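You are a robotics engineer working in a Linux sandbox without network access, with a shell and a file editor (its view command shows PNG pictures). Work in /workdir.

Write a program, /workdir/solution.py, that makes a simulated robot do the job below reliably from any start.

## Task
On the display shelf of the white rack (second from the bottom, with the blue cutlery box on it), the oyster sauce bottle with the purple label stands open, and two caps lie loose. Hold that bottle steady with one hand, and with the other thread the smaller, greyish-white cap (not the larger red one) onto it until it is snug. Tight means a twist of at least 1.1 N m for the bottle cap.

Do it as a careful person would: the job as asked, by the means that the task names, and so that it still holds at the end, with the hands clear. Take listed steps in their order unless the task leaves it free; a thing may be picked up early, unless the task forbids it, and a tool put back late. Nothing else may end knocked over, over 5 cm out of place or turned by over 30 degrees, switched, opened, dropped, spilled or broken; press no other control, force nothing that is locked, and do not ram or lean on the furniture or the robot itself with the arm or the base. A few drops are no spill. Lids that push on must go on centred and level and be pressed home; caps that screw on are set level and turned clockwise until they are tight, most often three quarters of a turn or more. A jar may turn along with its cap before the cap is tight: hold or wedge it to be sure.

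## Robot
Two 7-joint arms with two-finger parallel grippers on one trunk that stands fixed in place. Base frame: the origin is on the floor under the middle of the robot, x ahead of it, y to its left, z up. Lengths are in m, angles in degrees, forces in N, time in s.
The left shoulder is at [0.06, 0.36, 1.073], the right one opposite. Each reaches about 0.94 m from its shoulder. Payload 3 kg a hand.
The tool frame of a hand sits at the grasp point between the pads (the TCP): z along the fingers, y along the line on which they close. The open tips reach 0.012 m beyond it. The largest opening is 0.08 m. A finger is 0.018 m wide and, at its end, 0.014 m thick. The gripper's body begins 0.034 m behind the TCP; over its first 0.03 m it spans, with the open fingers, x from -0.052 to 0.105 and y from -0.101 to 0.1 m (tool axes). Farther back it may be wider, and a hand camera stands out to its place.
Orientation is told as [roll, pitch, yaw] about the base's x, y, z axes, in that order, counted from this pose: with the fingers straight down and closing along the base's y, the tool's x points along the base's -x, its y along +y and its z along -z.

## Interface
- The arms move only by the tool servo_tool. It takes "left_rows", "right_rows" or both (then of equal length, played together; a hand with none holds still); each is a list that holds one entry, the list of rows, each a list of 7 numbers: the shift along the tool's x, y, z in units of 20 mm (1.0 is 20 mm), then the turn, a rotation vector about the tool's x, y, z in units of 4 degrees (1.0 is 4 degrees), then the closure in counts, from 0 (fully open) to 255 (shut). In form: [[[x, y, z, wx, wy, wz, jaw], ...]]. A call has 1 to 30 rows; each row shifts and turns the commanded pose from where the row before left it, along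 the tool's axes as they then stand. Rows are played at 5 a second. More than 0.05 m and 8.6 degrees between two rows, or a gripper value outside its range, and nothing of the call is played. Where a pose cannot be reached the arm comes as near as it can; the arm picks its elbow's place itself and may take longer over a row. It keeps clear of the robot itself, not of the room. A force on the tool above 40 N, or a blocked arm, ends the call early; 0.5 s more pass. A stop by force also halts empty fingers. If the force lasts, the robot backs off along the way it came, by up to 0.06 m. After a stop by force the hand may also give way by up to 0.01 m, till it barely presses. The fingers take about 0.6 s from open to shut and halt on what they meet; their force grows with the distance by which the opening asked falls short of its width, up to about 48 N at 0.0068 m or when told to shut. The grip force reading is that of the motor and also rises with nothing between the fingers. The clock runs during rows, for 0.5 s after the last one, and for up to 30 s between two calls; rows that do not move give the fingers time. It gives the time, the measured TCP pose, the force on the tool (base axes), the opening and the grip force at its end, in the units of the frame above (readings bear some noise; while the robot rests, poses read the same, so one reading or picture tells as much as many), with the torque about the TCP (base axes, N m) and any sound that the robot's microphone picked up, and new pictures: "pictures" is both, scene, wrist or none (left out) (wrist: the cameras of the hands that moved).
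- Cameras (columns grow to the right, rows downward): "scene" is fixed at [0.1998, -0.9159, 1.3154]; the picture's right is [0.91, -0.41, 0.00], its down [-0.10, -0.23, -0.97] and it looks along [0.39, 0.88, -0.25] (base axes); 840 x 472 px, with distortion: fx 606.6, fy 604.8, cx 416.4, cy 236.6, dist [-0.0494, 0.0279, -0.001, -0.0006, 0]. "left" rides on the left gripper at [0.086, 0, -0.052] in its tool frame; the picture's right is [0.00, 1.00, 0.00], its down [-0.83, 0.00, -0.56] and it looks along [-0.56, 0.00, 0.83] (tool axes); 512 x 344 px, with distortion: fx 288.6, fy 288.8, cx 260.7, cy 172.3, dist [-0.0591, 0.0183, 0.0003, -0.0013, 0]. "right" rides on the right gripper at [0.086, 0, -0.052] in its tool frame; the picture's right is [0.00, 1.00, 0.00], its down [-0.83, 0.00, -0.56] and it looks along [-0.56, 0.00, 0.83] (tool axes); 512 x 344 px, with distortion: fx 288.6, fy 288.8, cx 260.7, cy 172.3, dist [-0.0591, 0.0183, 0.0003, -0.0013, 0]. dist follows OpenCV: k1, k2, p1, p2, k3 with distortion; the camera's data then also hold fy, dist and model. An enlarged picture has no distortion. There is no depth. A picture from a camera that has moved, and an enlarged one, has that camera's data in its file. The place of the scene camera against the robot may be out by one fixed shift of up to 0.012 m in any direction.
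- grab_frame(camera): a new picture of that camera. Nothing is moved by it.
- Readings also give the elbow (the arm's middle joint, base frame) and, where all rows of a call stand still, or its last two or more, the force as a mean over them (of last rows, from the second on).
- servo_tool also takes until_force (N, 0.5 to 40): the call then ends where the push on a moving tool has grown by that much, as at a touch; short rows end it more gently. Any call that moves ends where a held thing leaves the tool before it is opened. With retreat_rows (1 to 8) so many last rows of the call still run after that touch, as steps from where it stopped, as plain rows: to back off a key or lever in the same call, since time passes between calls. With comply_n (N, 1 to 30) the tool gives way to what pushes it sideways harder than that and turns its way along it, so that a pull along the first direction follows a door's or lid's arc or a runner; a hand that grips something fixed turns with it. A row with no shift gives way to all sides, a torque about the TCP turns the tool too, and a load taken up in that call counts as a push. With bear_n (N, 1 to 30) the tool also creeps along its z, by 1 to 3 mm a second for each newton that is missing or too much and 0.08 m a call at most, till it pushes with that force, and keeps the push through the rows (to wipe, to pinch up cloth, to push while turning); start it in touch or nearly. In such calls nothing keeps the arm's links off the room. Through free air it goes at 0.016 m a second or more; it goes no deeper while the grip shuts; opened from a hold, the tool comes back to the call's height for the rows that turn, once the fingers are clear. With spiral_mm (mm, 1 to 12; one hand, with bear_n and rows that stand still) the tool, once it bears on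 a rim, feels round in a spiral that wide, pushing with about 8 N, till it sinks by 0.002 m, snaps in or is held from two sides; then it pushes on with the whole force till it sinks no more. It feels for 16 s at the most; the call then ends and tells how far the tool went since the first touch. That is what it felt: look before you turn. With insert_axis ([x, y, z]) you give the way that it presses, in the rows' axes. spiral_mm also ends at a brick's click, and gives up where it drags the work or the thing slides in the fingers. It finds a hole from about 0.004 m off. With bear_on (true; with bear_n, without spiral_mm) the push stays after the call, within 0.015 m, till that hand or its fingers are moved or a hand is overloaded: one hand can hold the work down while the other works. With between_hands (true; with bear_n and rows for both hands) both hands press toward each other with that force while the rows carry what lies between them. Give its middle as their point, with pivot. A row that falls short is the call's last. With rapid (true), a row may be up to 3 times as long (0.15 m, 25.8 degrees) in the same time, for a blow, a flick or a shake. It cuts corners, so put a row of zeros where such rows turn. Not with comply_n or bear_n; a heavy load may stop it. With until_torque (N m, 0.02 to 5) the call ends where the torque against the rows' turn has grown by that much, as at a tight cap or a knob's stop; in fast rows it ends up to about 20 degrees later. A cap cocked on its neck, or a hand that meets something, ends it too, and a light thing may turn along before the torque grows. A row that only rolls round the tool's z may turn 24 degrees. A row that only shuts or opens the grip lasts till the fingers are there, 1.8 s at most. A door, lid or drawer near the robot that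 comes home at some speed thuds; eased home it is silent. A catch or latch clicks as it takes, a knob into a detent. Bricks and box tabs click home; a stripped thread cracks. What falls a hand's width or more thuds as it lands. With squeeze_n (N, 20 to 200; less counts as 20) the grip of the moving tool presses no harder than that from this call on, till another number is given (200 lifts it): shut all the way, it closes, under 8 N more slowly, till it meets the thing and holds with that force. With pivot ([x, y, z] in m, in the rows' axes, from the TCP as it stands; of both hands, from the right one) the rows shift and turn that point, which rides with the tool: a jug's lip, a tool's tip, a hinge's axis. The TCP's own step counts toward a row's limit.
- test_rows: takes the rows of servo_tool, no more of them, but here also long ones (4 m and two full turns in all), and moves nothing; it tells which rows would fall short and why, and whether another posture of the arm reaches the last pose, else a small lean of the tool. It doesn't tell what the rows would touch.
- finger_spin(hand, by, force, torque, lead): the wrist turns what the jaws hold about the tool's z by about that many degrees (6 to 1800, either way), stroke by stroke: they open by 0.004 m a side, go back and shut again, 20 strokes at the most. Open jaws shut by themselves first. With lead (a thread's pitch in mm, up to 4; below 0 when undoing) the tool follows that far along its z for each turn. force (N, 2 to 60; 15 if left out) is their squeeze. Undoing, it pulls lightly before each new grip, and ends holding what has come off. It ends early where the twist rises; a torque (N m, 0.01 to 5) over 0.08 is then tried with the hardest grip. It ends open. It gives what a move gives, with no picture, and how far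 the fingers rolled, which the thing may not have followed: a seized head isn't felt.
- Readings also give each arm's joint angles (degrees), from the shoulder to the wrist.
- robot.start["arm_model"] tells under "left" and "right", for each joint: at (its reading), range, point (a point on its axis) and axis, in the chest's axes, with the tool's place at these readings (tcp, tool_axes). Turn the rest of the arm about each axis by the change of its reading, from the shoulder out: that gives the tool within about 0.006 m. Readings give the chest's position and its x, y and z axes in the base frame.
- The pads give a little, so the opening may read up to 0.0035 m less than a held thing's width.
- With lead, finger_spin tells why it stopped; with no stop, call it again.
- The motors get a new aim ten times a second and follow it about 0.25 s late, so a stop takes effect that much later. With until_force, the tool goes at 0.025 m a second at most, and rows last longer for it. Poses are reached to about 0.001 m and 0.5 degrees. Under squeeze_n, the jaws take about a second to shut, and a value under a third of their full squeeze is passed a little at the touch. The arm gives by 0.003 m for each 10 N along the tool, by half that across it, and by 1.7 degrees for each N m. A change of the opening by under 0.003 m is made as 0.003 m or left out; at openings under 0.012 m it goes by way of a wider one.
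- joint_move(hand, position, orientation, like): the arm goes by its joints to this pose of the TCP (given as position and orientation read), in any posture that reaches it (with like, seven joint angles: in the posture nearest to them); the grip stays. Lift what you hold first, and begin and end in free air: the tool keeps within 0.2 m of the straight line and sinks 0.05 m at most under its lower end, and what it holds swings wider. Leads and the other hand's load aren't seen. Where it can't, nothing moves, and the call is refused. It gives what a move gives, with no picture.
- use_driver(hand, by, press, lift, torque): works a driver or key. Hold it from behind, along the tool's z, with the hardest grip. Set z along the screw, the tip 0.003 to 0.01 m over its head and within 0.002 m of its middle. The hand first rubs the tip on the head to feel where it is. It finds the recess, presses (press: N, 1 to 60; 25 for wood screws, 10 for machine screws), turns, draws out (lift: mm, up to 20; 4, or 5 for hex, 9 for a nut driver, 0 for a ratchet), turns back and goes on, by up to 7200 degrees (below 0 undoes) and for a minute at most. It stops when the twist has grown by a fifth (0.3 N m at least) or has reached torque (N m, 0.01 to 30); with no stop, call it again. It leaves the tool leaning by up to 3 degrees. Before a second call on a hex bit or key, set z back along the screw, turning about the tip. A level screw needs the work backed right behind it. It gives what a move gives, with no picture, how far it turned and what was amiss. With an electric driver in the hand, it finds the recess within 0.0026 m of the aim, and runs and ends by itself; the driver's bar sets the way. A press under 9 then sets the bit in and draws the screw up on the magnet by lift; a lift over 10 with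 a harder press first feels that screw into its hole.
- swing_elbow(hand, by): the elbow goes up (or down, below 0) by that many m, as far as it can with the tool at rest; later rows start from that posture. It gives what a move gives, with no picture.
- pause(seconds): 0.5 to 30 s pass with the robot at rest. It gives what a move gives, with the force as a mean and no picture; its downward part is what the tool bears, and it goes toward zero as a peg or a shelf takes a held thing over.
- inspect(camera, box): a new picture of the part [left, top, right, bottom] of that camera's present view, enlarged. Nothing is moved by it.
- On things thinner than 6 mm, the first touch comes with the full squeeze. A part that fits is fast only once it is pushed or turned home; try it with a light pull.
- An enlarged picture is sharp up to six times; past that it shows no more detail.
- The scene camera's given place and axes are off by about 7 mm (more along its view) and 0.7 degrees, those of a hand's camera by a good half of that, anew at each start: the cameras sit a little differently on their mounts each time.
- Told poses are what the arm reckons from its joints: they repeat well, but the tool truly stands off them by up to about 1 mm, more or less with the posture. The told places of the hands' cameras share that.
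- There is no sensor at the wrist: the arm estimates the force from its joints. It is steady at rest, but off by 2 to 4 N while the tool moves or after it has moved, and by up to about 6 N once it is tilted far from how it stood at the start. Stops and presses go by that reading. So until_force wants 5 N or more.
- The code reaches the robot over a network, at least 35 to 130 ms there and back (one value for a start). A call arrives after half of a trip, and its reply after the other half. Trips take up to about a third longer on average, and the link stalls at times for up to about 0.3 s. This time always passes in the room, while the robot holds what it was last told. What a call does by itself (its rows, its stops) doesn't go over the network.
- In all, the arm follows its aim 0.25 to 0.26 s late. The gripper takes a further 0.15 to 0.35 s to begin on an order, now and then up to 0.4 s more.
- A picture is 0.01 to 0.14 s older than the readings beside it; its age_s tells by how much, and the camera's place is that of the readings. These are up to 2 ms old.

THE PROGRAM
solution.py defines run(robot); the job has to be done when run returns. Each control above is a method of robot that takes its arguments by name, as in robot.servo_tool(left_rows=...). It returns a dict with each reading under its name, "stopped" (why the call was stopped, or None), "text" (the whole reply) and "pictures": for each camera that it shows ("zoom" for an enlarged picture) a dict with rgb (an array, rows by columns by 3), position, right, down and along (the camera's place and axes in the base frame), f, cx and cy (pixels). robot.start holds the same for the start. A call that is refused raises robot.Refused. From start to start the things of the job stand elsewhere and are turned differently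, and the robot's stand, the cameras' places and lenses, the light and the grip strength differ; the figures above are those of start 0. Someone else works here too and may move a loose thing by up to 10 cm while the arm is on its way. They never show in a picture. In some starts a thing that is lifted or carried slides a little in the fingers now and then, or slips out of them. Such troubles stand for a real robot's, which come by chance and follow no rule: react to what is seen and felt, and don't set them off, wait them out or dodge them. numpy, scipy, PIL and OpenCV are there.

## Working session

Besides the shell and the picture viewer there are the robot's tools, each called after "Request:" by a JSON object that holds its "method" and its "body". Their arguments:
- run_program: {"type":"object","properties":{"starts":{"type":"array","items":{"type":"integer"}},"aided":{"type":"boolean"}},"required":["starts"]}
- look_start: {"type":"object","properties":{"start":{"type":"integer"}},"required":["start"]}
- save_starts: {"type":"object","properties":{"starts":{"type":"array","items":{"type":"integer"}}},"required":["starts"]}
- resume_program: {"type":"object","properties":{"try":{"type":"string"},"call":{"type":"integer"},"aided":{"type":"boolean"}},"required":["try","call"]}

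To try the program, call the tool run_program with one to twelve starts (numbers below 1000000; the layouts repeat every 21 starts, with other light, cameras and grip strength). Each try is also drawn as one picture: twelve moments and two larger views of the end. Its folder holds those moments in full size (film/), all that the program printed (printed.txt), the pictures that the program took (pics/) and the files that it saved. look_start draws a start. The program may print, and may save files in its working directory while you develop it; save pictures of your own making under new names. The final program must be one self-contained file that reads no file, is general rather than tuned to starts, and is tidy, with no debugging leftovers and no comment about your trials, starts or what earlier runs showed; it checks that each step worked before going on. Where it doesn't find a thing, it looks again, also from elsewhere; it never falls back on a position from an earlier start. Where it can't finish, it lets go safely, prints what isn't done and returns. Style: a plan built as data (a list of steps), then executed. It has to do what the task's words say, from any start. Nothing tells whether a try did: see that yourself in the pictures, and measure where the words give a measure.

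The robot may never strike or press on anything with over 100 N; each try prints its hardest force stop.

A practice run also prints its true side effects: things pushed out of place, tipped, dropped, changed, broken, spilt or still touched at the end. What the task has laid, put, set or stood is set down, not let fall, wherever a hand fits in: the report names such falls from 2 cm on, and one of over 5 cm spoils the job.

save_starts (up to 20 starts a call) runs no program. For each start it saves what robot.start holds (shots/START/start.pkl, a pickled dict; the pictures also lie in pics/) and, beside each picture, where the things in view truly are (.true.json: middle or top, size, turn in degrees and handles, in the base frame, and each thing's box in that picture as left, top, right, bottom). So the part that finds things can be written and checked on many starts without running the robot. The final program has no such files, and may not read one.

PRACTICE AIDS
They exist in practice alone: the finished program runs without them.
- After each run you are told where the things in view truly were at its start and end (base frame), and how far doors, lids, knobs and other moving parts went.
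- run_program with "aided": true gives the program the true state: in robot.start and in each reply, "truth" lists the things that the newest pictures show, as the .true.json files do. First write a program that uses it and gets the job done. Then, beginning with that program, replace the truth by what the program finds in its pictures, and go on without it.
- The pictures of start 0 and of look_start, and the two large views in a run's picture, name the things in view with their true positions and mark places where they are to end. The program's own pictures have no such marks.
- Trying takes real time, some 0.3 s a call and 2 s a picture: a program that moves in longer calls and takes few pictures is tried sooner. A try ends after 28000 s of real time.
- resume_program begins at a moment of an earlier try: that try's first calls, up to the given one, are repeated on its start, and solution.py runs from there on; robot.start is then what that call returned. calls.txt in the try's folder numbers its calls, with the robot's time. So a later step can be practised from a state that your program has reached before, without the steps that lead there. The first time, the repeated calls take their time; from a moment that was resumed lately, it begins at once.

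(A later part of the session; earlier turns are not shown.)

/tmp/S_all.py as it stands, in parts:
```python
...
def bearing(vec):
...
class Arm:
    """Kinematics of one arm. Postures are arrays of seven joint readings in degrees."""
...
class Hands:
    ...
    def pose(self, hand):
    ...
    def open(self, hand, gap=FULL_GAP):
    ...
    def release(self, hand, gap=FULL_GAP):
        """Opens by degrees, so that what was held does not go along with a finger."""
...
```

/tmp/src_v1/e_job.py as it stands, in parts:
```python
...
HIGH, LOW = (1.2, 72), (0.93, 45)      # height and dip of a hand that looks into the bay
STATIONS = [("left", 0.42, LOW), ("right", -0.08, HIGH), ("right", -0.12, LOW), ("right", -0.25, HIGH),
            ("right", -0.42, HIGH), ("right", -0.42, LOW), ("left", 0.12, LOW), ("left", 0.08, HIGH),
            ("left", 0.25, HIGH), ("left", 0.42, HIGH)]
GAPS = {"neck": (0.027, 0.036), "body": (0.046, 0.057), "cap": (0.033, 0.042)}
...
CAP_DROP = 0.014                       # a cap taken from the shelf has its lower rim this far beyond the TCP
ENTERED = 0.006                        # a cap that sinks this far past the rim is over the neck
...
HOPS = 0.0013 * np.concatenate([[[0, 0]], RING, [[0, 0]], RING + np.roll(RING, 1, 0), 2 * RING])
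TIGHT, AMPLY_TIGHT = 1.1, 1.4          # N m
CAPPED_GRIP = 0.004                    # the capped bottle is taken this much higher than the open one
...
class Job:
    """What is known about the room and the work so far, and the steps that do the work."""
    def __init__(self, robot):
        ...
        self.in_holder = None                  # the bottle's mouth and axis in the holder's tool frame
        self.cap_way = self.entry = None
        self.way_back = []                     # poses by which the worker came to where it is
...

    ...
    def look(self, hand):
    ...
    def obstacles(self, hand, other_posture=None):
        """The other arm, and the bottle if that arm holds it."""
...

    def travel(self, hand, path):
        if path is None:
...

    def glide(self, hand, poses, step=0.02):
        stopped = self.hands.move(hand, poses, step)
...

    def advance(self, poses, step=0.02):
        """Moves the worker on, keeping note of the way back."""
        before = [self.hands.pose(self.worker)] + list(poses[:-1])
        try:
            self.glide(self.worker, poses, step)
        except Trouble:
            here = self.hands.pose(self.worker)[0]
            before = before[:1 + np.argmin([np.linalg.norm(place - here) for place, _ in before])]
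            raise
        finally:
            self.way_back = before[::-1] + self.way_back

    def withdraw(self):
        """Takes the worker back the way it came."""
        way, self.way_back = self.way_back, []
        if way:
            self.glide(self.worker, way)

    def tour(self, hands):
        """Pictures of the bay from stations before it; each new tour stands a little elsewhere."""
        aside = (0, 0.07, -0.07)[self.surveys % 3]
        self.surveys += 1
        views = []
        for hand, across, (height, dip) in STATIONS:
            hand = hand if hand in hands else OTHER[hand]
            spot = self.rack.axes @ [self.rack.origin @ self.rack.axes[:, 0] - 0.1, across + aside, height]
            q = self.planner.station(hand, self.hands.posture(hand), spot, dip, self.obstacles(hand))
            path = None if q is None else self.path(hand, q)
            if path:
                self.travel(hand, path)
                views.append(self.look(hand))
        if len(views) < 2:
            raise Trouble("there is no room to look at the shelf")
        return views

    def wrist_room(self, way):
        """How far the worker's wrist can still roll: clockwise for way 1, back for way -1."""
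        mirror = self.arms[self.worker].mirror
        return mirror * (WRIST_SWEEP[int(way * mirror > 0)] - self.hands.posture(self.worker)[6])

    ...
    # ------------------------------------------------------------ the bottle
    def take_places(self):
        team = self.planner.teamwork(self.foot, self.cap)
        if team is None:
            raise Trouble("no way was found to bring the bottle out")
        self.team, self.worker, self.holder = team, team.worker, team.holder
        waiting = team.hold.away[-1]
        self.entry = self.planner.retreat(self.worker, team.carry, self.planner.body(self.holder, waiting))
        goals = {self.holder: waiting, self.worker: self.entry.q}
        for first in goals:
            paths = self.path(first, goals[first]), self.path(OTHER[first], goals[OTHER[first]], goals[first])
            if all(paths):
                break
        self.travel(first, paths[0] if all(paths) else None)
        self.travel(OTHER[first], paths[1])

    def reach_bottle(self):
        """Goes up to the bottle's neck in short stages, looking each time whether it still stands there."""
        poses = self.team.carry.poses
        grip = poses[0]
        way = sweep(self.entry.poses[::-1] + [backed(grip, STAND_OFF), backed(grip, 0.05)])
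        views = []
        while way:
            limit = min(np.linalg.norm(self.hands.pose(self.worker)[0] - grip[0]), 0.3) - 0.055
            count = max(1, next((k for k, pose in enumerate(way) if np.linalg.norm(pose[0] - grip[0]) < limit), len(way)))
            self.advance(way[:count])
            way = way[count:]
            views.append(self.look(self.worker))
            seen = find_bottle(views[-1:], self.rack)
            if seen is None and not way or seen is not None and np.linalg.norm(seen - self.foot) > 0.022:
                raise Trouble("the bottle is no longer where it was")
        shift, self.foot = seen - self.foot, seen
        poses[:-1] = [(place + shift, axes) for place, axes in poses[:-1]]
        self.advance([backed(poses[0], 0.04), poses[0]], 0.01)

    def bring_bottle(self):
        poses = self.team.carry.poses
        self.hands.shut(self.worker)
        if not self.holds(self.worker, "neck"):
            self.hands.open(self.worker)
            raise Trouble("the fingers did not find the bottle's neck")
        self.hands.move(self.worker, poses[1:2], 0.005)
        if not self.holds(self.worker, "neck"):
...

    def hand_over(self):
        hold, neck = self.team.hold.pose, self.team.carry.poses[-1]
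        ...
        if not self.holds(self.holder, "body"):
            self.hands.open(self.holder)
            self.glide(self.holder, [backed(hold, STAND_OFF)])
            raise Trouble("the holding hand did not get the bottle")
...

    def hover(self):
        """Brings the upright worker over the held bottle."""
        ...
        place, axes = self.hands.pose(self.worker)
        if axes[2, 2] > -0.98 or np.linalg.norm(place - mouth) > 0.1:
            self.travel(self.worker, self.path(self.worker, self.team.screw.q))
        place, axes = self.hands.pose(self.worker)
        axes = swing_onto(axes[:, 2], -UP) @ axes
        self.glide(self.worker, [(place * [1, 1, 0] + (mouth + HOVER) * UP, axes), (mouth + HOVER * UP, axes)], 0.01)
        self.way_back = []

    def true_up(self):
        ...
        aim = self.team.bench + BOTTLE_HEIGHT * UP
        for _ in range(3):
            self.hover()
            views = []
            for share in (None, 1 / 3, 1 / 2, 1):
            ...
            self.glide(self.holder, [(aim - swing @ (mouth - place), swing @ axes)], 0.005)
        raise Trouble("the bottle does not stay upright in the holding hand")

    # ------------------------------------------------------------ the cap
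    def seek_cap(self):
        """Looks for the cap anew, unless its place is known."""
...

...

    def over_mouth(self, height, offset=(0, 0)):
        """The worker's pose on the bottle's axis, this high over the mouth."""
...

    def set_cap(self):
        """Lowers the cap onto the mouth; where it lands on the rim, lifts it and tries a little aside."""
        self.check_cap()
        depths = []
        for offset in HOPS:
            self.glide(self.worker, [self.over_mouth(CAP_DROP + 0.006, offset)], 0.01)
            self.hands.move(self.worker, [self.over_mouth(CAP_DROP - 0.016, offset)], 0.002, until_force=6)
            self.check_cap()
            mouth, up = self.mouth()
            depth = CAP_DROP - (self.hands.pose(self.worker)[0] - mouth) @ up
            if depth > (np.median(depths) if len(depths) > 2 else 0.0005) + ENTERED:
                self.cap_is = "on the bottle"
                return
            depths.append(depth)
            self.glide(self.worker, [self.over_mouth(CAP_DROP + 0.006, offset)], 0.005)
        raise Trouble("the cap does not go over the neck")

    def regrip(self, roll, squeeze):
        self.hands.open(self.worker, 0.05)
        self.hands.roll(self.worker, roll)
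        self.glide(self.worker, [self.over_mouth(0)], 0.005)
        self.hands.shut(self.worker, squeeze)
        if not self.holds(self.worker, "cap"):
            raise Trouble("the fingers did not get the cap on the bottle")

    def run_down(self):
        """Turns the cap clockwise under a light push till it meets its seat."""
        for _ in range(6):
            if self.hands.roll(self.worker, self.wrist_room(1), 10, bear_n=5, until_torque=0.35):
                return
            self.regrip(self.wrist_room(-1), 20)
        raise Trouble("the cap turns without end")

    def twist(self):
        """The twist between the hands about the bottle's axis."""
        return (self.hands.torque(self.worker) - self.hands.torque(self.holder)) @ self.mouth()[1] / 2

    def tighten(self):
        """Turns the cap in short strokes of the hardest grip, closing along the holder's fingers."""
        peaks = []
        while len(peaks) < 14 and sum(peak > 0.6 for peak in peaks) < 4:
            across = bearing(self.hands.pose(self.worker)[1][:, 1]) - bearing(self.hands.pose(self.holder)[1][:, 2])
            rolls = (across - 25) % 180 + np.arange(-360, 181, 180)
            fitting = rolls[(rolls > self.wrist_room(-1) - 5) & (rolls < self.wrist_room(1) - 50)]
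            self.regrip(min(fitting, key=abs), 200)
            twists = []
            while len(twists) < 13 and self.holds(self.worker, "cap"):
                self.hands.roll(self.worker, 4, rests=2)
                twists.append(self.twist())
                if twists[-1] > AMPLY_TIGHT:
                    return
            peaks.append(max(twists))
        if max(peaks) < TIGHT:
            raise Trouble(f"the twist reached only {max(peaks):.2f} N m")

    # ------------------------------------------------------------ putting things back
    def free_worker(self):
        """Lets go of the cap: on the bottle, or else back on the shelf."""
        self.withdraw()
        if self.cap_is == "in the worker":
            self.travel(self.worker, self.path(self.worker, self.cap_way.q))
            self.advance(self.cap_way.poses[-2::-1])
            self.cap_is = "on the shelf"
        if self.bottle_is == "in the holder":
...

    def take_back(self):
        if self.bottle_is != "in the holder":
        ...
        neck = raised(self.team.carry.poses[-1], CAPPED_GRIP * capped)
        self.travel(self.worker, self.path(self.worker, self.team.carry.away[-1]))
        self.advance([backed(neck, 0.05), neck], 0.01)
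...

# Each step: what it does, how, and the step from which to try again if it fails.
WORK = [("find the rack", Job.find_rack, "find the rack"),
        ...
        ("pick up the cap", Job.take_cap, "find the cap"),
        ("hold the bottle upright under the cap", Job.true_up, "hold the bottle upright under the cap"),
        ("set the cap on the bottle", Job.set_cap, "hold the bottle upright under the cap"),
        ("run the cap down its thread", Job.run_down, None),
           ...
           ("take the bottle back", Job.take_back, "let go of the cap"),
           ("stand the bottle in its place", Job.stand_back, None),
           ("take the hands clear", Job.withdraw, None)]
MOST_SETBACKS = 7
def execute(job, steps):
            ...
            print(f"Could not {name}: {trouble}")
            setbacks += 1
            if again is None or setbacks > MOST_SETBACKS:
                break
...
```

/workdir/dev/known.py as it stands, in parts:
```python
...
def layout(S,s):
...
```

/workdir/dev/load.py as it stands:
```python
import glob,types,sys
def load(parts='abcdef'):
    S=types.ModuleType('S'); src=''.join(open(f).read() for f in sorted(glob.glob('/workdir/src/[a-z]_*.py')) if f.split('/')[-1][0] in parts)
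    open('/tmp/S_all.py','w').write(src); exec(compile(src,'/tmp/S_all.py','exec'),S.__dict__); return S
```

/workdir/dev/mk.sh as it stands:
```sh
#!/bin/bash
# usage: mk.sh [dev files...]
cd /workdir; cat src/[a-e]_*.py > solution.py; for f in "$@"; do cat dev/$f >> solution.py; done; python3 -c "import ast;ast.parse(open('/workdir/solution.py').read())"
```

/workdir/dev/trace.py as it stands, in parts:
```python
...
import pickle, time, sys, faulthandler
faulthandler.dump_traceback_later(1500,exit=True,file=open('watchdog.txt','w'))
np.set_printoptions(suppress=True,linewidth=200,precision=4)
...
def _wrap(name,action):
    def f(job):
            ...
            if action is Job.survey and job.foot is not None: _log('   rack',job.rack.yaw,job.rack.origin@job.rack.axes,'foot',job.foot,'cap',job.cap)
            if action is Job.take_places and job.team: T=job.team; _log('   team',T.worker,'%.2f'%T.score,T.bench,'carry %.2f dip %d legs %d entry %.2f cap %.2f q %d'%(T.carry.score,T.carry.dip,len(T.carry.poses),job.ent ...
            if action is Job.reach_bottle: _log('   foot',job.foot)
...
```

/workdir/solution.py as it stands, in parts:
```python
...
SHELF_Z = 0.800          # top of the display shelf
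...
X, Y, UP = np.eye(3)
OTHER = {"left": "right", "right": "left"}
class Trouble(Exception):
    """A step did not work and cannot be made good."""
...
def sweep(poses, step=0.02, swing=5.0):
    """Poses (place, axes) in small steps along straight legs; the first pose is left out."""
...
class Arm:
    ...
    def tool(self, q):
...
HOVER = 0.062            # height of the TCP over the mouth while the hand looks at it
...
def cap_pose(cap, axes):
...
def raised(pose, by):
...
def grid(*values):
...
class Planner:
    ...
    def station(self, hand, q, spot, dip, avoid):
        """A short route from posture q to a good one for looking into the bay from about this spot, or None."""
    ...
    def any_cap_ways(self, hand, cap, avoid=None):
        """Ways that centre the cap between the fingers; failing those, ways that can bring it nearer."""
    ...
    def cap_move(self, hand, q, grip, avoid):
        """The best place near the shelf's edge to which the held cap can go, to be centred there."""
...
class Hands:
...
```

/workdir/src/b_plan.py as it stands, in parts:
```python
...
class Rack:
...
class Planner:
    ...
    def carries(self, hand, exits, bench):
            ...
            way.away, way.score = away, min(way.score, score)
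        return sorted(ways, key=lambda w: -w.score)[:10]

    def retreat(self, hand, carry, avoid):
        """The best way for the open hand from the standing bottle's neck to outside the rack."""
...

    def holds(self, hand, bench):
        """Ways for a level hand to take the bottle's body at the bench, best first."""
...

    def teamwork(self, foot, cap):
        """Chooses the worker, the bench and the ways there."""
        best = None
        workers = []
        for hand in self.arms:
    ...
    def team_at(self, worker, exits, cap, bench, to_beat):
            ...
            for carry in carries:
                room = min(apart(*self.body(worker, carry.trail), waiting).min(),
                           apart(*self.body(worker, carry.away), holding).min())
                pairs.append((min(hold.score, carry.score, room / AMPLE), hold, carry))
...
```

```bash
cd /workdir; python3 - <<'E'
p='src/b_plan.py'; s=open(p).read()
s=s.replace('''        return sorted(ways, key=lambda w: -w.score)[:10]
''','''        ways = sorted(ways, key=lambda w: -w.score)[:10]
        for way in ways:
            way.entry = self.retreat(hand, way)
            way.score = min(way.score, way.entry.score)
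        return ways
''')
old=s[s.index('    def retreat(self'):s.index('    def holds(self')]
new='''    def retreat(self, hand, carry):
        """The best way for the open hand from the standing bottle's neck to outside the rack."""
        grip = carry.poses[0]
        clear = backed(grip, STAND_OFF)
        first, near = self.run(hand, carry.trail[0], [grip, clear])
        depth = (self.rack.local(clear[0])[0] + 0.08) / np.cos(np.radians(bearing(grip[1][:, 2]) - self.rack.yaw))
        later = [pose for pose in carry.poses[3:] if (pose[0] - clear[0]) @ grip[1][:, 2] < 0.03]
        ways = []
        for poses in [[backed(clear, np.clip(depth, 0.04, 0.6))]] + [later[k:] for k in range(len(later))]:
            trail, score = self.run(hand, first[-1], [clear] + poses, bottle_balls(carry.home))
            ways.append(SimpleNamespace(score=min(score, near, 0.9), poses=poses, trail=trail))
        return max(ways, key=lambda way: way.score - 0.03 * len(way.poses))

'''
s=s.replace(old,new)
s=s.replace('''                room = min(apart(*self.body(worker, carry.trail), waiting).min(),
''','''                room = min(apart(*self.body(worker, np.concatenate([carry.trail, carry.entry.trail])), waiting).min(),
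''')
s=s.replace('''    def teamwork(self, foot, cap):
        """Chooses the worker, the bench and the ways there."""
        best = None
''','''    def teamwork(self, foot, cap, best=None):
        """Chooses the worker, the bench and the ways there, unless the best choice so far is as good."""
''')
open(p,'w').write(s)
E
cat > dev/tplan.py <<'E'
import time,sys,pickle,numpy as np
from load import load; from known import *
S=load('ab')
for s in (map(int,sys.argv[1:]) if len(sys.argv)>1 else range(21)):
    st=pickle.load(open(f'../shots/{s}/start.pkl','rb'))
    arms={h:S.Arm(h,st) for h in S.OTHER}; rack,foot,cap=layout(S,s); P=S.Planner(arms,rack); out=[]; T=None
    for k in range(3):
        t=time.time(); T=P.teamwork(foot,cap,T); out.append('%s %.0fs'%(T and '%.2f'%T.score,time.time()-t))
        if T and T.score>.55: break
    if T is None: print(s,'NONE',flush=True); continue
    print(s,T.worker[0],out,T.bench.round(2),'carry %.2f entry %.2f dip %d legs %d'%(T.carry.score,T.carry.entry.score,T.carry.dip,len(T.carry.poses)),'q2 entry %.0f hold %.0f screw %.0f cap %.0f'%(T.carry.entry.trail[-1][1],T.hold.away[-1][1],T.screw.q[1],T.cap.q[1]),'hold %.2f screw %.2f cap %.2f quarter %d'%(T.hold.score,T.screw.score,T.cap.score,T.cap.quarter),flush=True)
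E
cd dev; (timeout 570 python3 tplan.py 0 1 2 3 4 5 6 7 8 9 10 > /tmp/r1.txt 2>&1 & timeout 570 python3 tplan.py 11 12 13 14 15 16 17 18 19 20 > /tmp/r2.txt 2>&1; wait); cat /tmp/r1.txt /tmp/r2.txt
```

```text
0 l ['0.69 2s'] [ 0.55 -0.1   0.84] carry 0.90 entry 0.90 dip 10 legs 5 q2 entry 16 hold 21 screw 22 cap 17 hold 1.15 screw 0.98 cap 0.69 quarter 0
1 r ['0.78 4s'] [0.4  0.1  0.84] carry 0.90 entry 0.90 dip 20 legs 7 q2 entry 75 hold 30 screw 4 cap -8 hold 1.13 screw 0.94 cap 0.78 quarter 90
2 r ['0.55 2s', '0.55 1s', '0.55 1s'] [0.55 0.   0.84] carry 0.56 entry 0.71 dip 40 legs 5 q2 entry -39 hold 21 screw 10 cap -25 hold 1.15 screw 0.97 cap 0.55 quarter 90
3 r ['0.78 2s'] [0.5  0.   0.84] carry 0.90 entry 0.90 dip 0 legs 7 q2 entry 58 hold 21 screw 6 cap 12 hold 1.15 screw 0.87 cap 0.78 quarter 90
4 r ['0.78 3s'] [0.45 0.1  0.84] carry 0.90 entry 0.90 dip 30 legs 5 q2 entry 47 hold 24 screw 11 cap 0 hold 1.15 screw 0.91 cap 0.78 quarter 90
5 r ['0.78 3s'] [0.45 0.1  0.84] carry 0.83 entry 0.84 dip 0 legs 7 q2 entry 72 hold 24 screw 11 cap 3 hold 1.15 screw 0.91 cap 0.78 quarter 90
6 r ['0.72 2s'] [0.3  0.2  0.84] carry 0.72 entry 0.90 dip 30 legs 5 q2 entry 29 hold 15 screw 10 cap -1 hold 0.75 screw 0.96 cap 0.78 quarter 90
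7 r ['0.78 2s'] [0.5  0.   0.84] carry 0.90 entry 0.90 dip 0 legs 5 q2 entry 19 hold 21 screw 6 cap 10 hold 1.15 screw 0.87 cap 0.78 quarter -90
8 l ['0.78 6s'] [ 0.4  -0.1   0.84] carry 0.84 entry 0.88 dip 20 legs 8 q2 entry 38 hold 28 screw 4 cap -7 hold 1.15 screw 0.91 cap 0.78 quarter 90
9 r ['0.42 15s', '0.45 14s', '0.45 12s'] [0.5  0.   0.84] carry 0.45 entry 0.45 dip 20 legs 8 q2 entry 81 hold 21 screw 6 cap 10 hold 1.15 screw 0.87 cap 0.78 quarter 90
10 l ['0.66 13s'] [ 0.3  -0.1   0.84] carry 0.66 entry 0.72 dip 30 legs 7 q2 entry 19 hold 40 screw -6 cap -16 hold 1.14 screw 0.93 cap 0.77 quarter 0
11 r ['0.73 3s'] [0.5  0.   0.84] carry 0.86 entry 0.90 dip 0 legs 6 q2 entry 18 hold 21 screw 6 cap 45 hold 1.15 screw 0.87 cap 0.73 quarter 0
12 r ['0.78 6s'] [0.35 0.1  0.84] carry 0.90 entry 0.90 dip 20 legs 7 q2 entry 75 hold 50 screw -4 cap -12 hold 0.96 screw 0.85 cap 0.78 quarter 90
13 r ['0.69 2s'] [ 0.6  -0.1   0.84] carry 0.83 entry 0.90 dip 20 legs 5 q2 entry 71 hold 33 screw 8 cap 37 hold 1.15 screw 0.98 cap 0.69 quarter -90
14 r ['0.44 4s', '0.44 2s', '0.55 4s'] [0.3  0.2  0.84] carry 0.55 entry 0.57 dip 30 legs 10 q2 entry 39 hold 15 screw 10 cap -1 hold 0.75 screw 0.96 cap 0.78 quarter 90
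15 r ['0.66 6s'] [0.3  0.1  0.84] carry 0.66 entry 0.78 dip 30 legs 7 q2 entry 82 hold 15 screw -6 cap -31 hold 0.77 screw 0.93 cap 0.67 quarter 90
16 r ['0.78 5s'] [0.4  0.   0.84] carry 0.83 entry 0.90 dip 20 legs 7 q2 entry 73 hold 20 screw -10 cap -12 hold 1.15 screw 0.98 cap 0.78 quarter 90
17 r ['0.78 2s'] [0.4  0.1  0.84] carry 0.90 entry 0.90 dip 30 legs 5 q2 entry 66 hold 30 screw 4 cap -8 hold 1.13 screw 0.94 cap 0.78 quarter 90
18 r ['0.32 6s', '0.36 10s', '0.36 11s'] [0.3  0.2  0.84] carry 0.36 entry 0.84 dip 30 legs 10 q2 entry 40 hold 20 screw 10 cap 10 hold 1.13 screw 0.45 cap 0.78 quarter 90
19 r ['0.54 4s', '0.69 4s'] [0.4  0.   0.84] carry 0.69 entry 0.69 dip 10 legs 9 q2 entry 79 hold 20 screw -10 cap -12 hold 1.15 screw 0.98 cap 0.78 quarter 90
20 r ['0.73 1s'] [0.5  0.   0.84] carry 0.90 entry 0.90 dip 20 legs 5 q2 entry 67 hold 21 screw 6 cap 44 hold 1.15 screw 0.87 cap 0.73 quarter 0
```

```bash
cd /workdir; python3 - <<'E'
p='src/e_job.py'; s=open(p).read()
def rep(a,b,cnt=1):
    global s
    assert s.count(a)>=1,a
    s=s.replace(a,b)
def between(a,b,new):
    global s
    i=s.index(a); j=s.index(b,i); s=s[:i]+new+s[j:]
between('STATIONS = [','GAPS =','''STATIONS = [(hand, side * across, level) for hand, side in (("left", 1), ("right", -1))
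            for across, level in ((0.08, HIGH), (0.25, HIGH), (0.42, HIGH), (0.44, LOW), (0.12, LOW), (0.33, LOW))]
''')
between('RING = ','TIGHT, AMPLY','''# Offsets at which the cap is tried on the mouth. The fingers centre it along y, so they reach farther along x.
HOPS = sorted(([x + 0.00065 * (y != 0), y] for x, y in zip(*grid(0.0013 * np.arange(-5, 6), [0, 0.0011, -0.0011]))),
              key=lambda hop: np.hypot(hop[0], 1.5 * hop[1]))
''')
rep('TIGHT, AMPLY_TIGHT = 1.1, 1.4          # N m','TIGHT, WELL_TIGHT, AMPLY_TIGHT = 1.1, 1.2, 1.4   # N m')
rep("self.cap_way = self.entry = None","self.cap_way = None")
between('    def travel(self','    def glide(self','''    def travel(self, hand, goal, path=None):
        """Goes by the joints to the posture goal, planning anew wherever the arm strays from its route."""
        for _ in range(5):
            path = path or self.path(hand, goal)
            if path is None:
                break
            if self.hands.jump(self.arms[hand], path):
                return
            path = None
        raise Trouble(f"the {hand} arm has no clear way")

''')
between('    def advance(self','    def wrist_room(self','''    def advance(self, poses, step=0.02):
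        """Moves the worker on, keeping note of the way back."""
        for pose in poses:
            self.way_back.insert(0, self.hands.pose(self.worker))
            self.glide(self.worker, [pose], step)

    def withdraw(self):
        """Takes the worker back the way it came."""
        while self.way_back:
            self.glide(self.worker, self.way_back[:1])
            del self.way_back[0]

    def take_stock(self):
        """After a setback, notes what is no longer between the worker's fingers."""
        if self.worker and self.hands.gap(self.worker) < GAPS["neck"][0]:
            self.hands.open(self.worker)
            if self.bottle_is == "in the worker":
                self.bottle_is = "on the shelf"
            if self.cap_is == "in the worker":
                self.cap_is = "on the shelf"

    def tour(self, hands):
        """Pictures of the bay from stations before it; each new tour stands a little elsewhere."""
        aside = (0, 0.07, -0.07)[self.surveys % 3]
        self.surveys += 1
        views = []
        for hand, across, (height, dip) in STATIONS:
            hand = hand if hand in hands else OTHER[hand]
            spot = self.rack.axes @ [self.rack.origin @ self.rack.axes[:, 0] - 0.1, across + aside, height]
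            path = self.planner.station(hand, self.hands.posture(hand), spot, dip, self.obstacles(hand))
            if path:
                self.hands.jump(self.arms[hand], path)
                if np.linalg.norm(self.hands.pose(hand)[0] - self.arms[hand].tool(path[-1])[0]) < 0.02:
                    views.append(self.look(hand))
        if len(views) < 2:
            raise Trouble("there is no room to look at the shelf")
        return views

''')
between('    def take_places(self','    def hand_over(self','''    def take_places(self):
        team = None
        for _ in range(5):
            team = self.planner.teamwork(self.foot, self.cap, team)
            if team and team.score > 0.55:
                break
        if team is None:
            raise Trouble("no way was found to bring the bottle out")
        self.team, self.worker, self.holder = team, team.worker, team.holder
        goals = {self.holder: team.hold.away[-1], self.worker: team.carry.entry.trail[-1]}
        for first in goals:
            paths = self.path(first, goals[first]), self.path(OTHER[first], goals[OTHER[first]], goals[first])
            if all(paths):
                break
        for hand, path in zip((first, OTHER[first]), paths):
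            self.travel(hand, goals[hand], path)

    def reach_bottle(self):
        """Goes up to the bottle's neck in short stages, looking each time whether it still stands there."""
        poses = self.team.carry.poses
        way = sweep(self.team.carry.entry.poses[::-1] + [backed(poses[0], STAND_OFF), backed(poses[0], 0.05)], 0.06, 20)
        for pose in way:
            self.advance([pose])
            if np.linalg.norm(pose[0] - poses[0][0]) < 0.3:
                seen = find_bottle([self.look(self.worker)], self.rack)
                if seen is not None and np.linalg.norm(seen - self.foot) > 0.022:
                    raise Trouble("the bottle is no longer where it was")
        if seen is None:
            raise Trouble("the bottle was not seen from near by")
        poses[:-1] = [(place + seen - self.foot, axes) for place, axes in poses[:-1]]
        self.foot = seen
        self.advance([backed(poses[0], 0.04), poses[0]], 0.01)

    def bring_bottle(self):
        poses = self.team.carry.poses
        self.hands.shut(self.worker)
        if not self.holds(self.worker, "neck"):
            self.hands.release(self.worker)
            raise Trouble("the fingers did not find the bottle's neck")
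        self.glide(self.worker, poses[1:2], 0.005)
        self.bottle_is, self.way_back = "in the worker", []
        self.advance(poses[2:])

''')
rep('''            self.hands.open(self.holder)
            self.glide(self.holder, [backed(hold''','''            self.hands.release(self.holder)
            self.glide(self.holder, [backed(hold''')
rep('''        self.hands.open(self.worker)
        self.bottle_is, self.way_back = "in the holder", []''','''        self.hands.release(self.worker)
        self.bottle_is, self.way_back = "in the holder", []''')
rep("self.travel(self.worker, self.path(self.worker, self.team.screw.q))","self.travel(self.worker, self.team.screw.q)")
between('    def seek_cap(self','    def over_mouth(self','''    def lay_cap(self):
        """Lays the cap back where it was taken, if the worker holds it."""
        self.withdraw()
        if self.cap_is == "in the worker":
            self.travel(self.worker, self.cap_way.q)
            self.advance(self.cap_way.poses[-2:0:-1])
            self.set_cap_down(self.cap_way.poses[0])

    def set_cap_down(self, grip):
        self.advance([raised(grip, 0.015)], 0.01)
        self.hands.move(self.worker, [raised(grip, -0.001)], 0.002, until_force=6)
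        self.hands.release(self.worker)
        self.cap_is, self.cap = "on the shelf", grip[0] * [1, 1, 0] + SHELF_Z * UP
        self.withdraw()

    def seek_cap(self):
        """Looks for the cap anew, unless its place is known."""
        self.lay_cap()
        if self.cap is None:
            self.cap = find_cap(self.tour([self.worker]), self.rack)
        if self.cap is None:
            raise Trouble("the grey cap was not seen on the shelf")

    def reach_cap(self):
        """Goes over the cap and looks at it; gives the pose in which to grip it."""
        cap, self.cap = self.cap, None
        for way in self.planner.any_cap_ways(self.worker, cap, self.obstacles(self.worker)):
            path = self.path(self.worker, way.q)
            if path:
                break
        else:
            raise Trouble("no way was found to the cap")
        self.cap_way = way
        self.travel(self.worker, way.q, path)
        self.advance(way.poses[-2:0:-1])
        seen = find_cap([self.look(self.worker)], self.rack, cap)
        if seen is None or np.linalg.norm(seen - cap) > 0.02:
            self.cap = seen
            raise Trouble("the cap is no longer where it was")
        return cap_pose(seen, way.poses[0][1])

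    def pinch_cap(self):
        self.hands.shut(self.worker, 20)
        if not self.holds(self.worker, "cap"):
            self.hands.release(self.worker)
            raise Trouble("the fingers did not get the cap")

    def take_cap(self, may_shift=True):
        """Takes the cap after two grips at right angles, which bring it onto the tool's axis.

        Where there is no room for that, the cap is first shifted to a place nearer the shelf's edge.
        """
        grip = self.reach_cap()
        quarter, nearer = self.cap_way.quarter, None
        if may_shift and not quarter:
            nearer = self.planner.cap_move(self.worker, self.hands.posture(self.worker), grip, self.obstacles(self.worker))
        if nearer is None and grip[1][2, 2] > -0.999:
            raise Trouble("the cap cannot be taken level")
        self.advance([raised(grip, 0.03), grip], 0.01)
        if quarter:
            self.hands.roll(self.worker, quarter)
            self.pinch_cap()
            self.hands.release(self.worker, 0.06)
            self.hands.roll(self.worker, -quarter)
        self.pinch_cap()
        self.cap_way.poses[0], self.cap_is = grip, "in the worker"
        if nearer is None:
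            self.withdraw()
            return
        there = cap_pose(nearer, grip[1])
        self.glide(self.worker, [raised(grip, 0.02)], 0.01)
        self.way_back = [raised(there, 0.035)] + self.cap_way.poses[2:]
        self.glide(self.worker, [raised(there, 0.02)], 0.01)
        self.set_cap_down(there)
        self.take_cap(may_shift=False)

    def check_cap(self):
        if not self.holds(self.worker, "cap"):
            raise Trouble("the cap slipped from the fingers")

''')
between('    def set_cap(self)','    def run_down(self','''    def set_cap(self):
        """Lowers the cap onto the mouth; where it lands on the rim, lifts it and tries a little aside."""
        self.check_cap()
        self.way_back = [self.over_mouth(HOVER)]
        holding, depths = self.hands.pose(self.holder), []
        for offset in HOPS:
            if np.linalg.norm(self.hands.pose(self.holder)[0] - holding[0]) > 0.003:
                self.glide(self.worker, [self.over_mouth(CAP_DROP + 0.015)], 0.01)
                self.glide(self.holder, [holding], 0.005)
            self.glide(self.worker, [self.over_mouth(CAP_DROP + 0.006, offset)], 0.01)
            self.hands.move(self.worker, [self.over_mouth(CAP_DROP - 0.016, offset)], 0.002, until_force=6)
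            self.check_cap()
            mouth, up = self.mouth()
            depth = CAP_DROP - (self.hands.pose(self.worker)[0] - mouth) @ up
            if depth > (np.median(depths) if len(depths) > 2 else 0.0005) + ENTERED:
                self.cap_is = "on the bottle"
                return
            depths.append(depth)
            self.glide(self.worker, [self.over_mouth(CAP_DROP + 0.006, offset)], 0.005)
        raise Trouble("the cap does not go over the neck")

    def twist(self):
        """The twist between the hands about the bottle's axis, as the arms read it."""
        return (self.hands.torque(self.worker) - self.hands.torque(self.holder)) @ self.mouth()[1] / 2

    def regrip(self, roll, squeeze):
        """Takes the cap on the bottle anew; gives the twist that is read while the fingers are open."""
        self.hands.release(self.worker, 0.05)
        self.hands.roll(self.worker, roll)
        self.glide(self.worker, [self.over_mouth(0)], 0.005)
        self.hands.roll(self.worker, 2, rests=2)
        idle = self.twist()
        self.hands.shut(self.worker, squeeze)
        if not self.holds(self.worker, "cap"):
            raise Trouble("the fingers did not get the cap on the bottle")
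        return idle

''')
between('''    def twist(self):
        """The twist between the hands about the bottle's axis."""''','    # ------------------------------------------------------------ putting things back','''    def tighten(self):
        """Turns the cap in short strokes of the hardest grip, closing along the holder's fingers."""
        peaks = np.zeros(1)
        while len(peaks) < 15 and (peaks > WELL_TIGHT).sum() < 2 and (peaks > 0.6).sum() < 5:
            across = bearing(self.hands.pose(self.worker)[1][:, 1]) - bearing(self.hands.pose(self.holder)[1][:, 2])
            rolls = (across - 27) % 180 + np.arange(-360, 181, 180)
            fitting = rolls[(rolls > self.wrist_room(-1) - 5) & (rolls < self.wrist_room(1) - 50)]
            idle = self.regrip(min(fitting, key=abs), 200)
            twists = []
            while len(twists) < 13 and self.holds(self.worker, "cap"):
                self.hands.roll(self.worker, 4, rests=2)
                twists.append(self.twist() - idle)
                if twists[-1] > AMPLY_TIGHT:
                    return
            peaks = np.append(peaks, max(twists))
        if peaks.max() < TIGHT:
            raise Trouble(f"the twist reached only {peaks.max():.2f} N m")

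''')
between('    def free_worker(self','    def take_back(self','''    def free_worker(self):
        """Lets go of the cap: on the bottle, or else back on the shelf."""
        if self.cap_is == "on the bottle" and self.bottle_is == "in the holder":
            self.hands.release(self.worker)
        self.lay_cap()

''')
rep("self.travel(self.worker, self.path(self.worker, self.team.carry.away[-1]))","self.travel(self.worker, self.team.carry.away[-1])")
rep('''            self.hands.open(self.worker)
            raise Trouble("the working hand did not get the bottle back")
        self.hands.open(self.holder)''','''            self.hands.release(self.worker)
            raise Trouble("the working hand did not get the bottle back")
        self.hands.release(self.holder)''')
between('''        self.hands.open(self.worker)
        self.bottle_is = "on the shelf"
        self.glide(self.worker, [backed''','# Each step','''        self.hands.release(self.worker)
        self.bottle_is = "on the shelf"
        self.way_back = list(self.team.carry.entry.poses)
        self.glide(self.worker, [backed(self.hands.pose(self.worker), STAND_OFF)], 0.01)
        seen = find_bottle([self.look(self.worker)], self.rack, self.cap_is == "on the bottle")
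        self.withdraw()
        if seen is None or np.linalg.norm(seen - self.foot) > 0.04:
            raise Trouble("the bottle was not seen standing in its place")


''')
rep('''        ("hold the bottle upright under the cap", Job.true_up, "hold the bottle upright under the cap"),
        ("set the cap on the bottle", Job.set_cap, "hold the bottle upright under the cap"),''','''        ("hold the bottle upright under the cap", Job.true_up, "find the cap"),
        ("set the cap on the bottle", Job.set_cap, "find the cap"),''')
rep('''           ("stand the bottle in its place", Job.stand_back, None),
           ("take the hands clear", Job.withdraw, None)]''','''           ("stand the bottle in its place", Job.stand_back, None)]''')
rep('''            setbacks += 1
''','''            job.take_stock()
            setbacks += 1
''')
open(p,'w').write(s)

p='dev/trace.py'; s=open(p).read()
s=s.replace("job.entry.score","T.carry.entry.score")
s=s.replace("faulthandler.dump_traceback_later(1500","faulthandler.dump_traceback_later(1800")
open(p,'w').write(s)
E
dev/mk.sh trace.py; python3 -m pyflakes solution.py 2>/dev/null | head; grep -n "way_back" src/e_job.py
```

```text
42:        self.way_back = []                     # poses by which the worker came to where it is
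91:            self.way_back.insert(0, self.hands.pose(self.worker))
96:        while self.way_back:
97:            self.glide(self.worker, self.way_back[:1])
98:            del self.way_back[0]
210:        self.bottle_is, self.way_back = "in the worker", []
223:        self.bottle_is, self.way_back = "in the holder", []
235:        self.way_back = []
330:        self.way_back = [raised(there, 0.035)] + self.cap_way.poses[2:]
349:        self.way_back = [self.over_mouth(HOVER)]
430:        self.way_back = [raised(pose, CAPPED_GRIP * capped) for pose in self.team.carry.poses[-2:0:-1]]
440:        self.way_back = list(self.team.carry.entry.poses)
```

```bash
cd /workdir; python3 - <<'E'
p='src/e_job.py'; s=open(p).read()
def rep(a,b,cnt=1):
    global s
    assert s.count(a)>=1,a
    s=s.replace(a,b)
rep('''                self.cap_is = "on the bottle"
                return''','''                self.cap_is, self.way_back = "on the bottle", []
                return''')
rep('''    def hover(self):''','''    def hover(self, height):''')
rep('''        if axes[2, 2] > -0.98 or np.linalg.norm(place - mouth) > 0.1:''','''        if axes[2, 2] > -0.98 or np.linalg.norm(place - mouth) > 0.13:''')
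rep('''(mouth + HOVER) * UP, axes), (mouth + HOVER * UP, axes)], 0.01)''','''(mouth + height) * UP, axes), (mouth + height * UP, axes)], 0.01)''')
rep('''        for _ in range(3):
            self.hover()
''','''        height = HOVER
        for _ in range(4):
            self.hover(height)
''')
rep('''            if seen is None:
                raise Trouble("the held bottle was not seen")
''','''            if seen is None:
                height += 0.015
                continue
''')
rep('raise Trouble("the bottle does not stay upright in the holding hand")','raise Trouble("the bottle was not seen upright in the holding hand")')
open(p,'w').write(s)
E
dev/mk.sh trace.py
```

```text
(no output)
```

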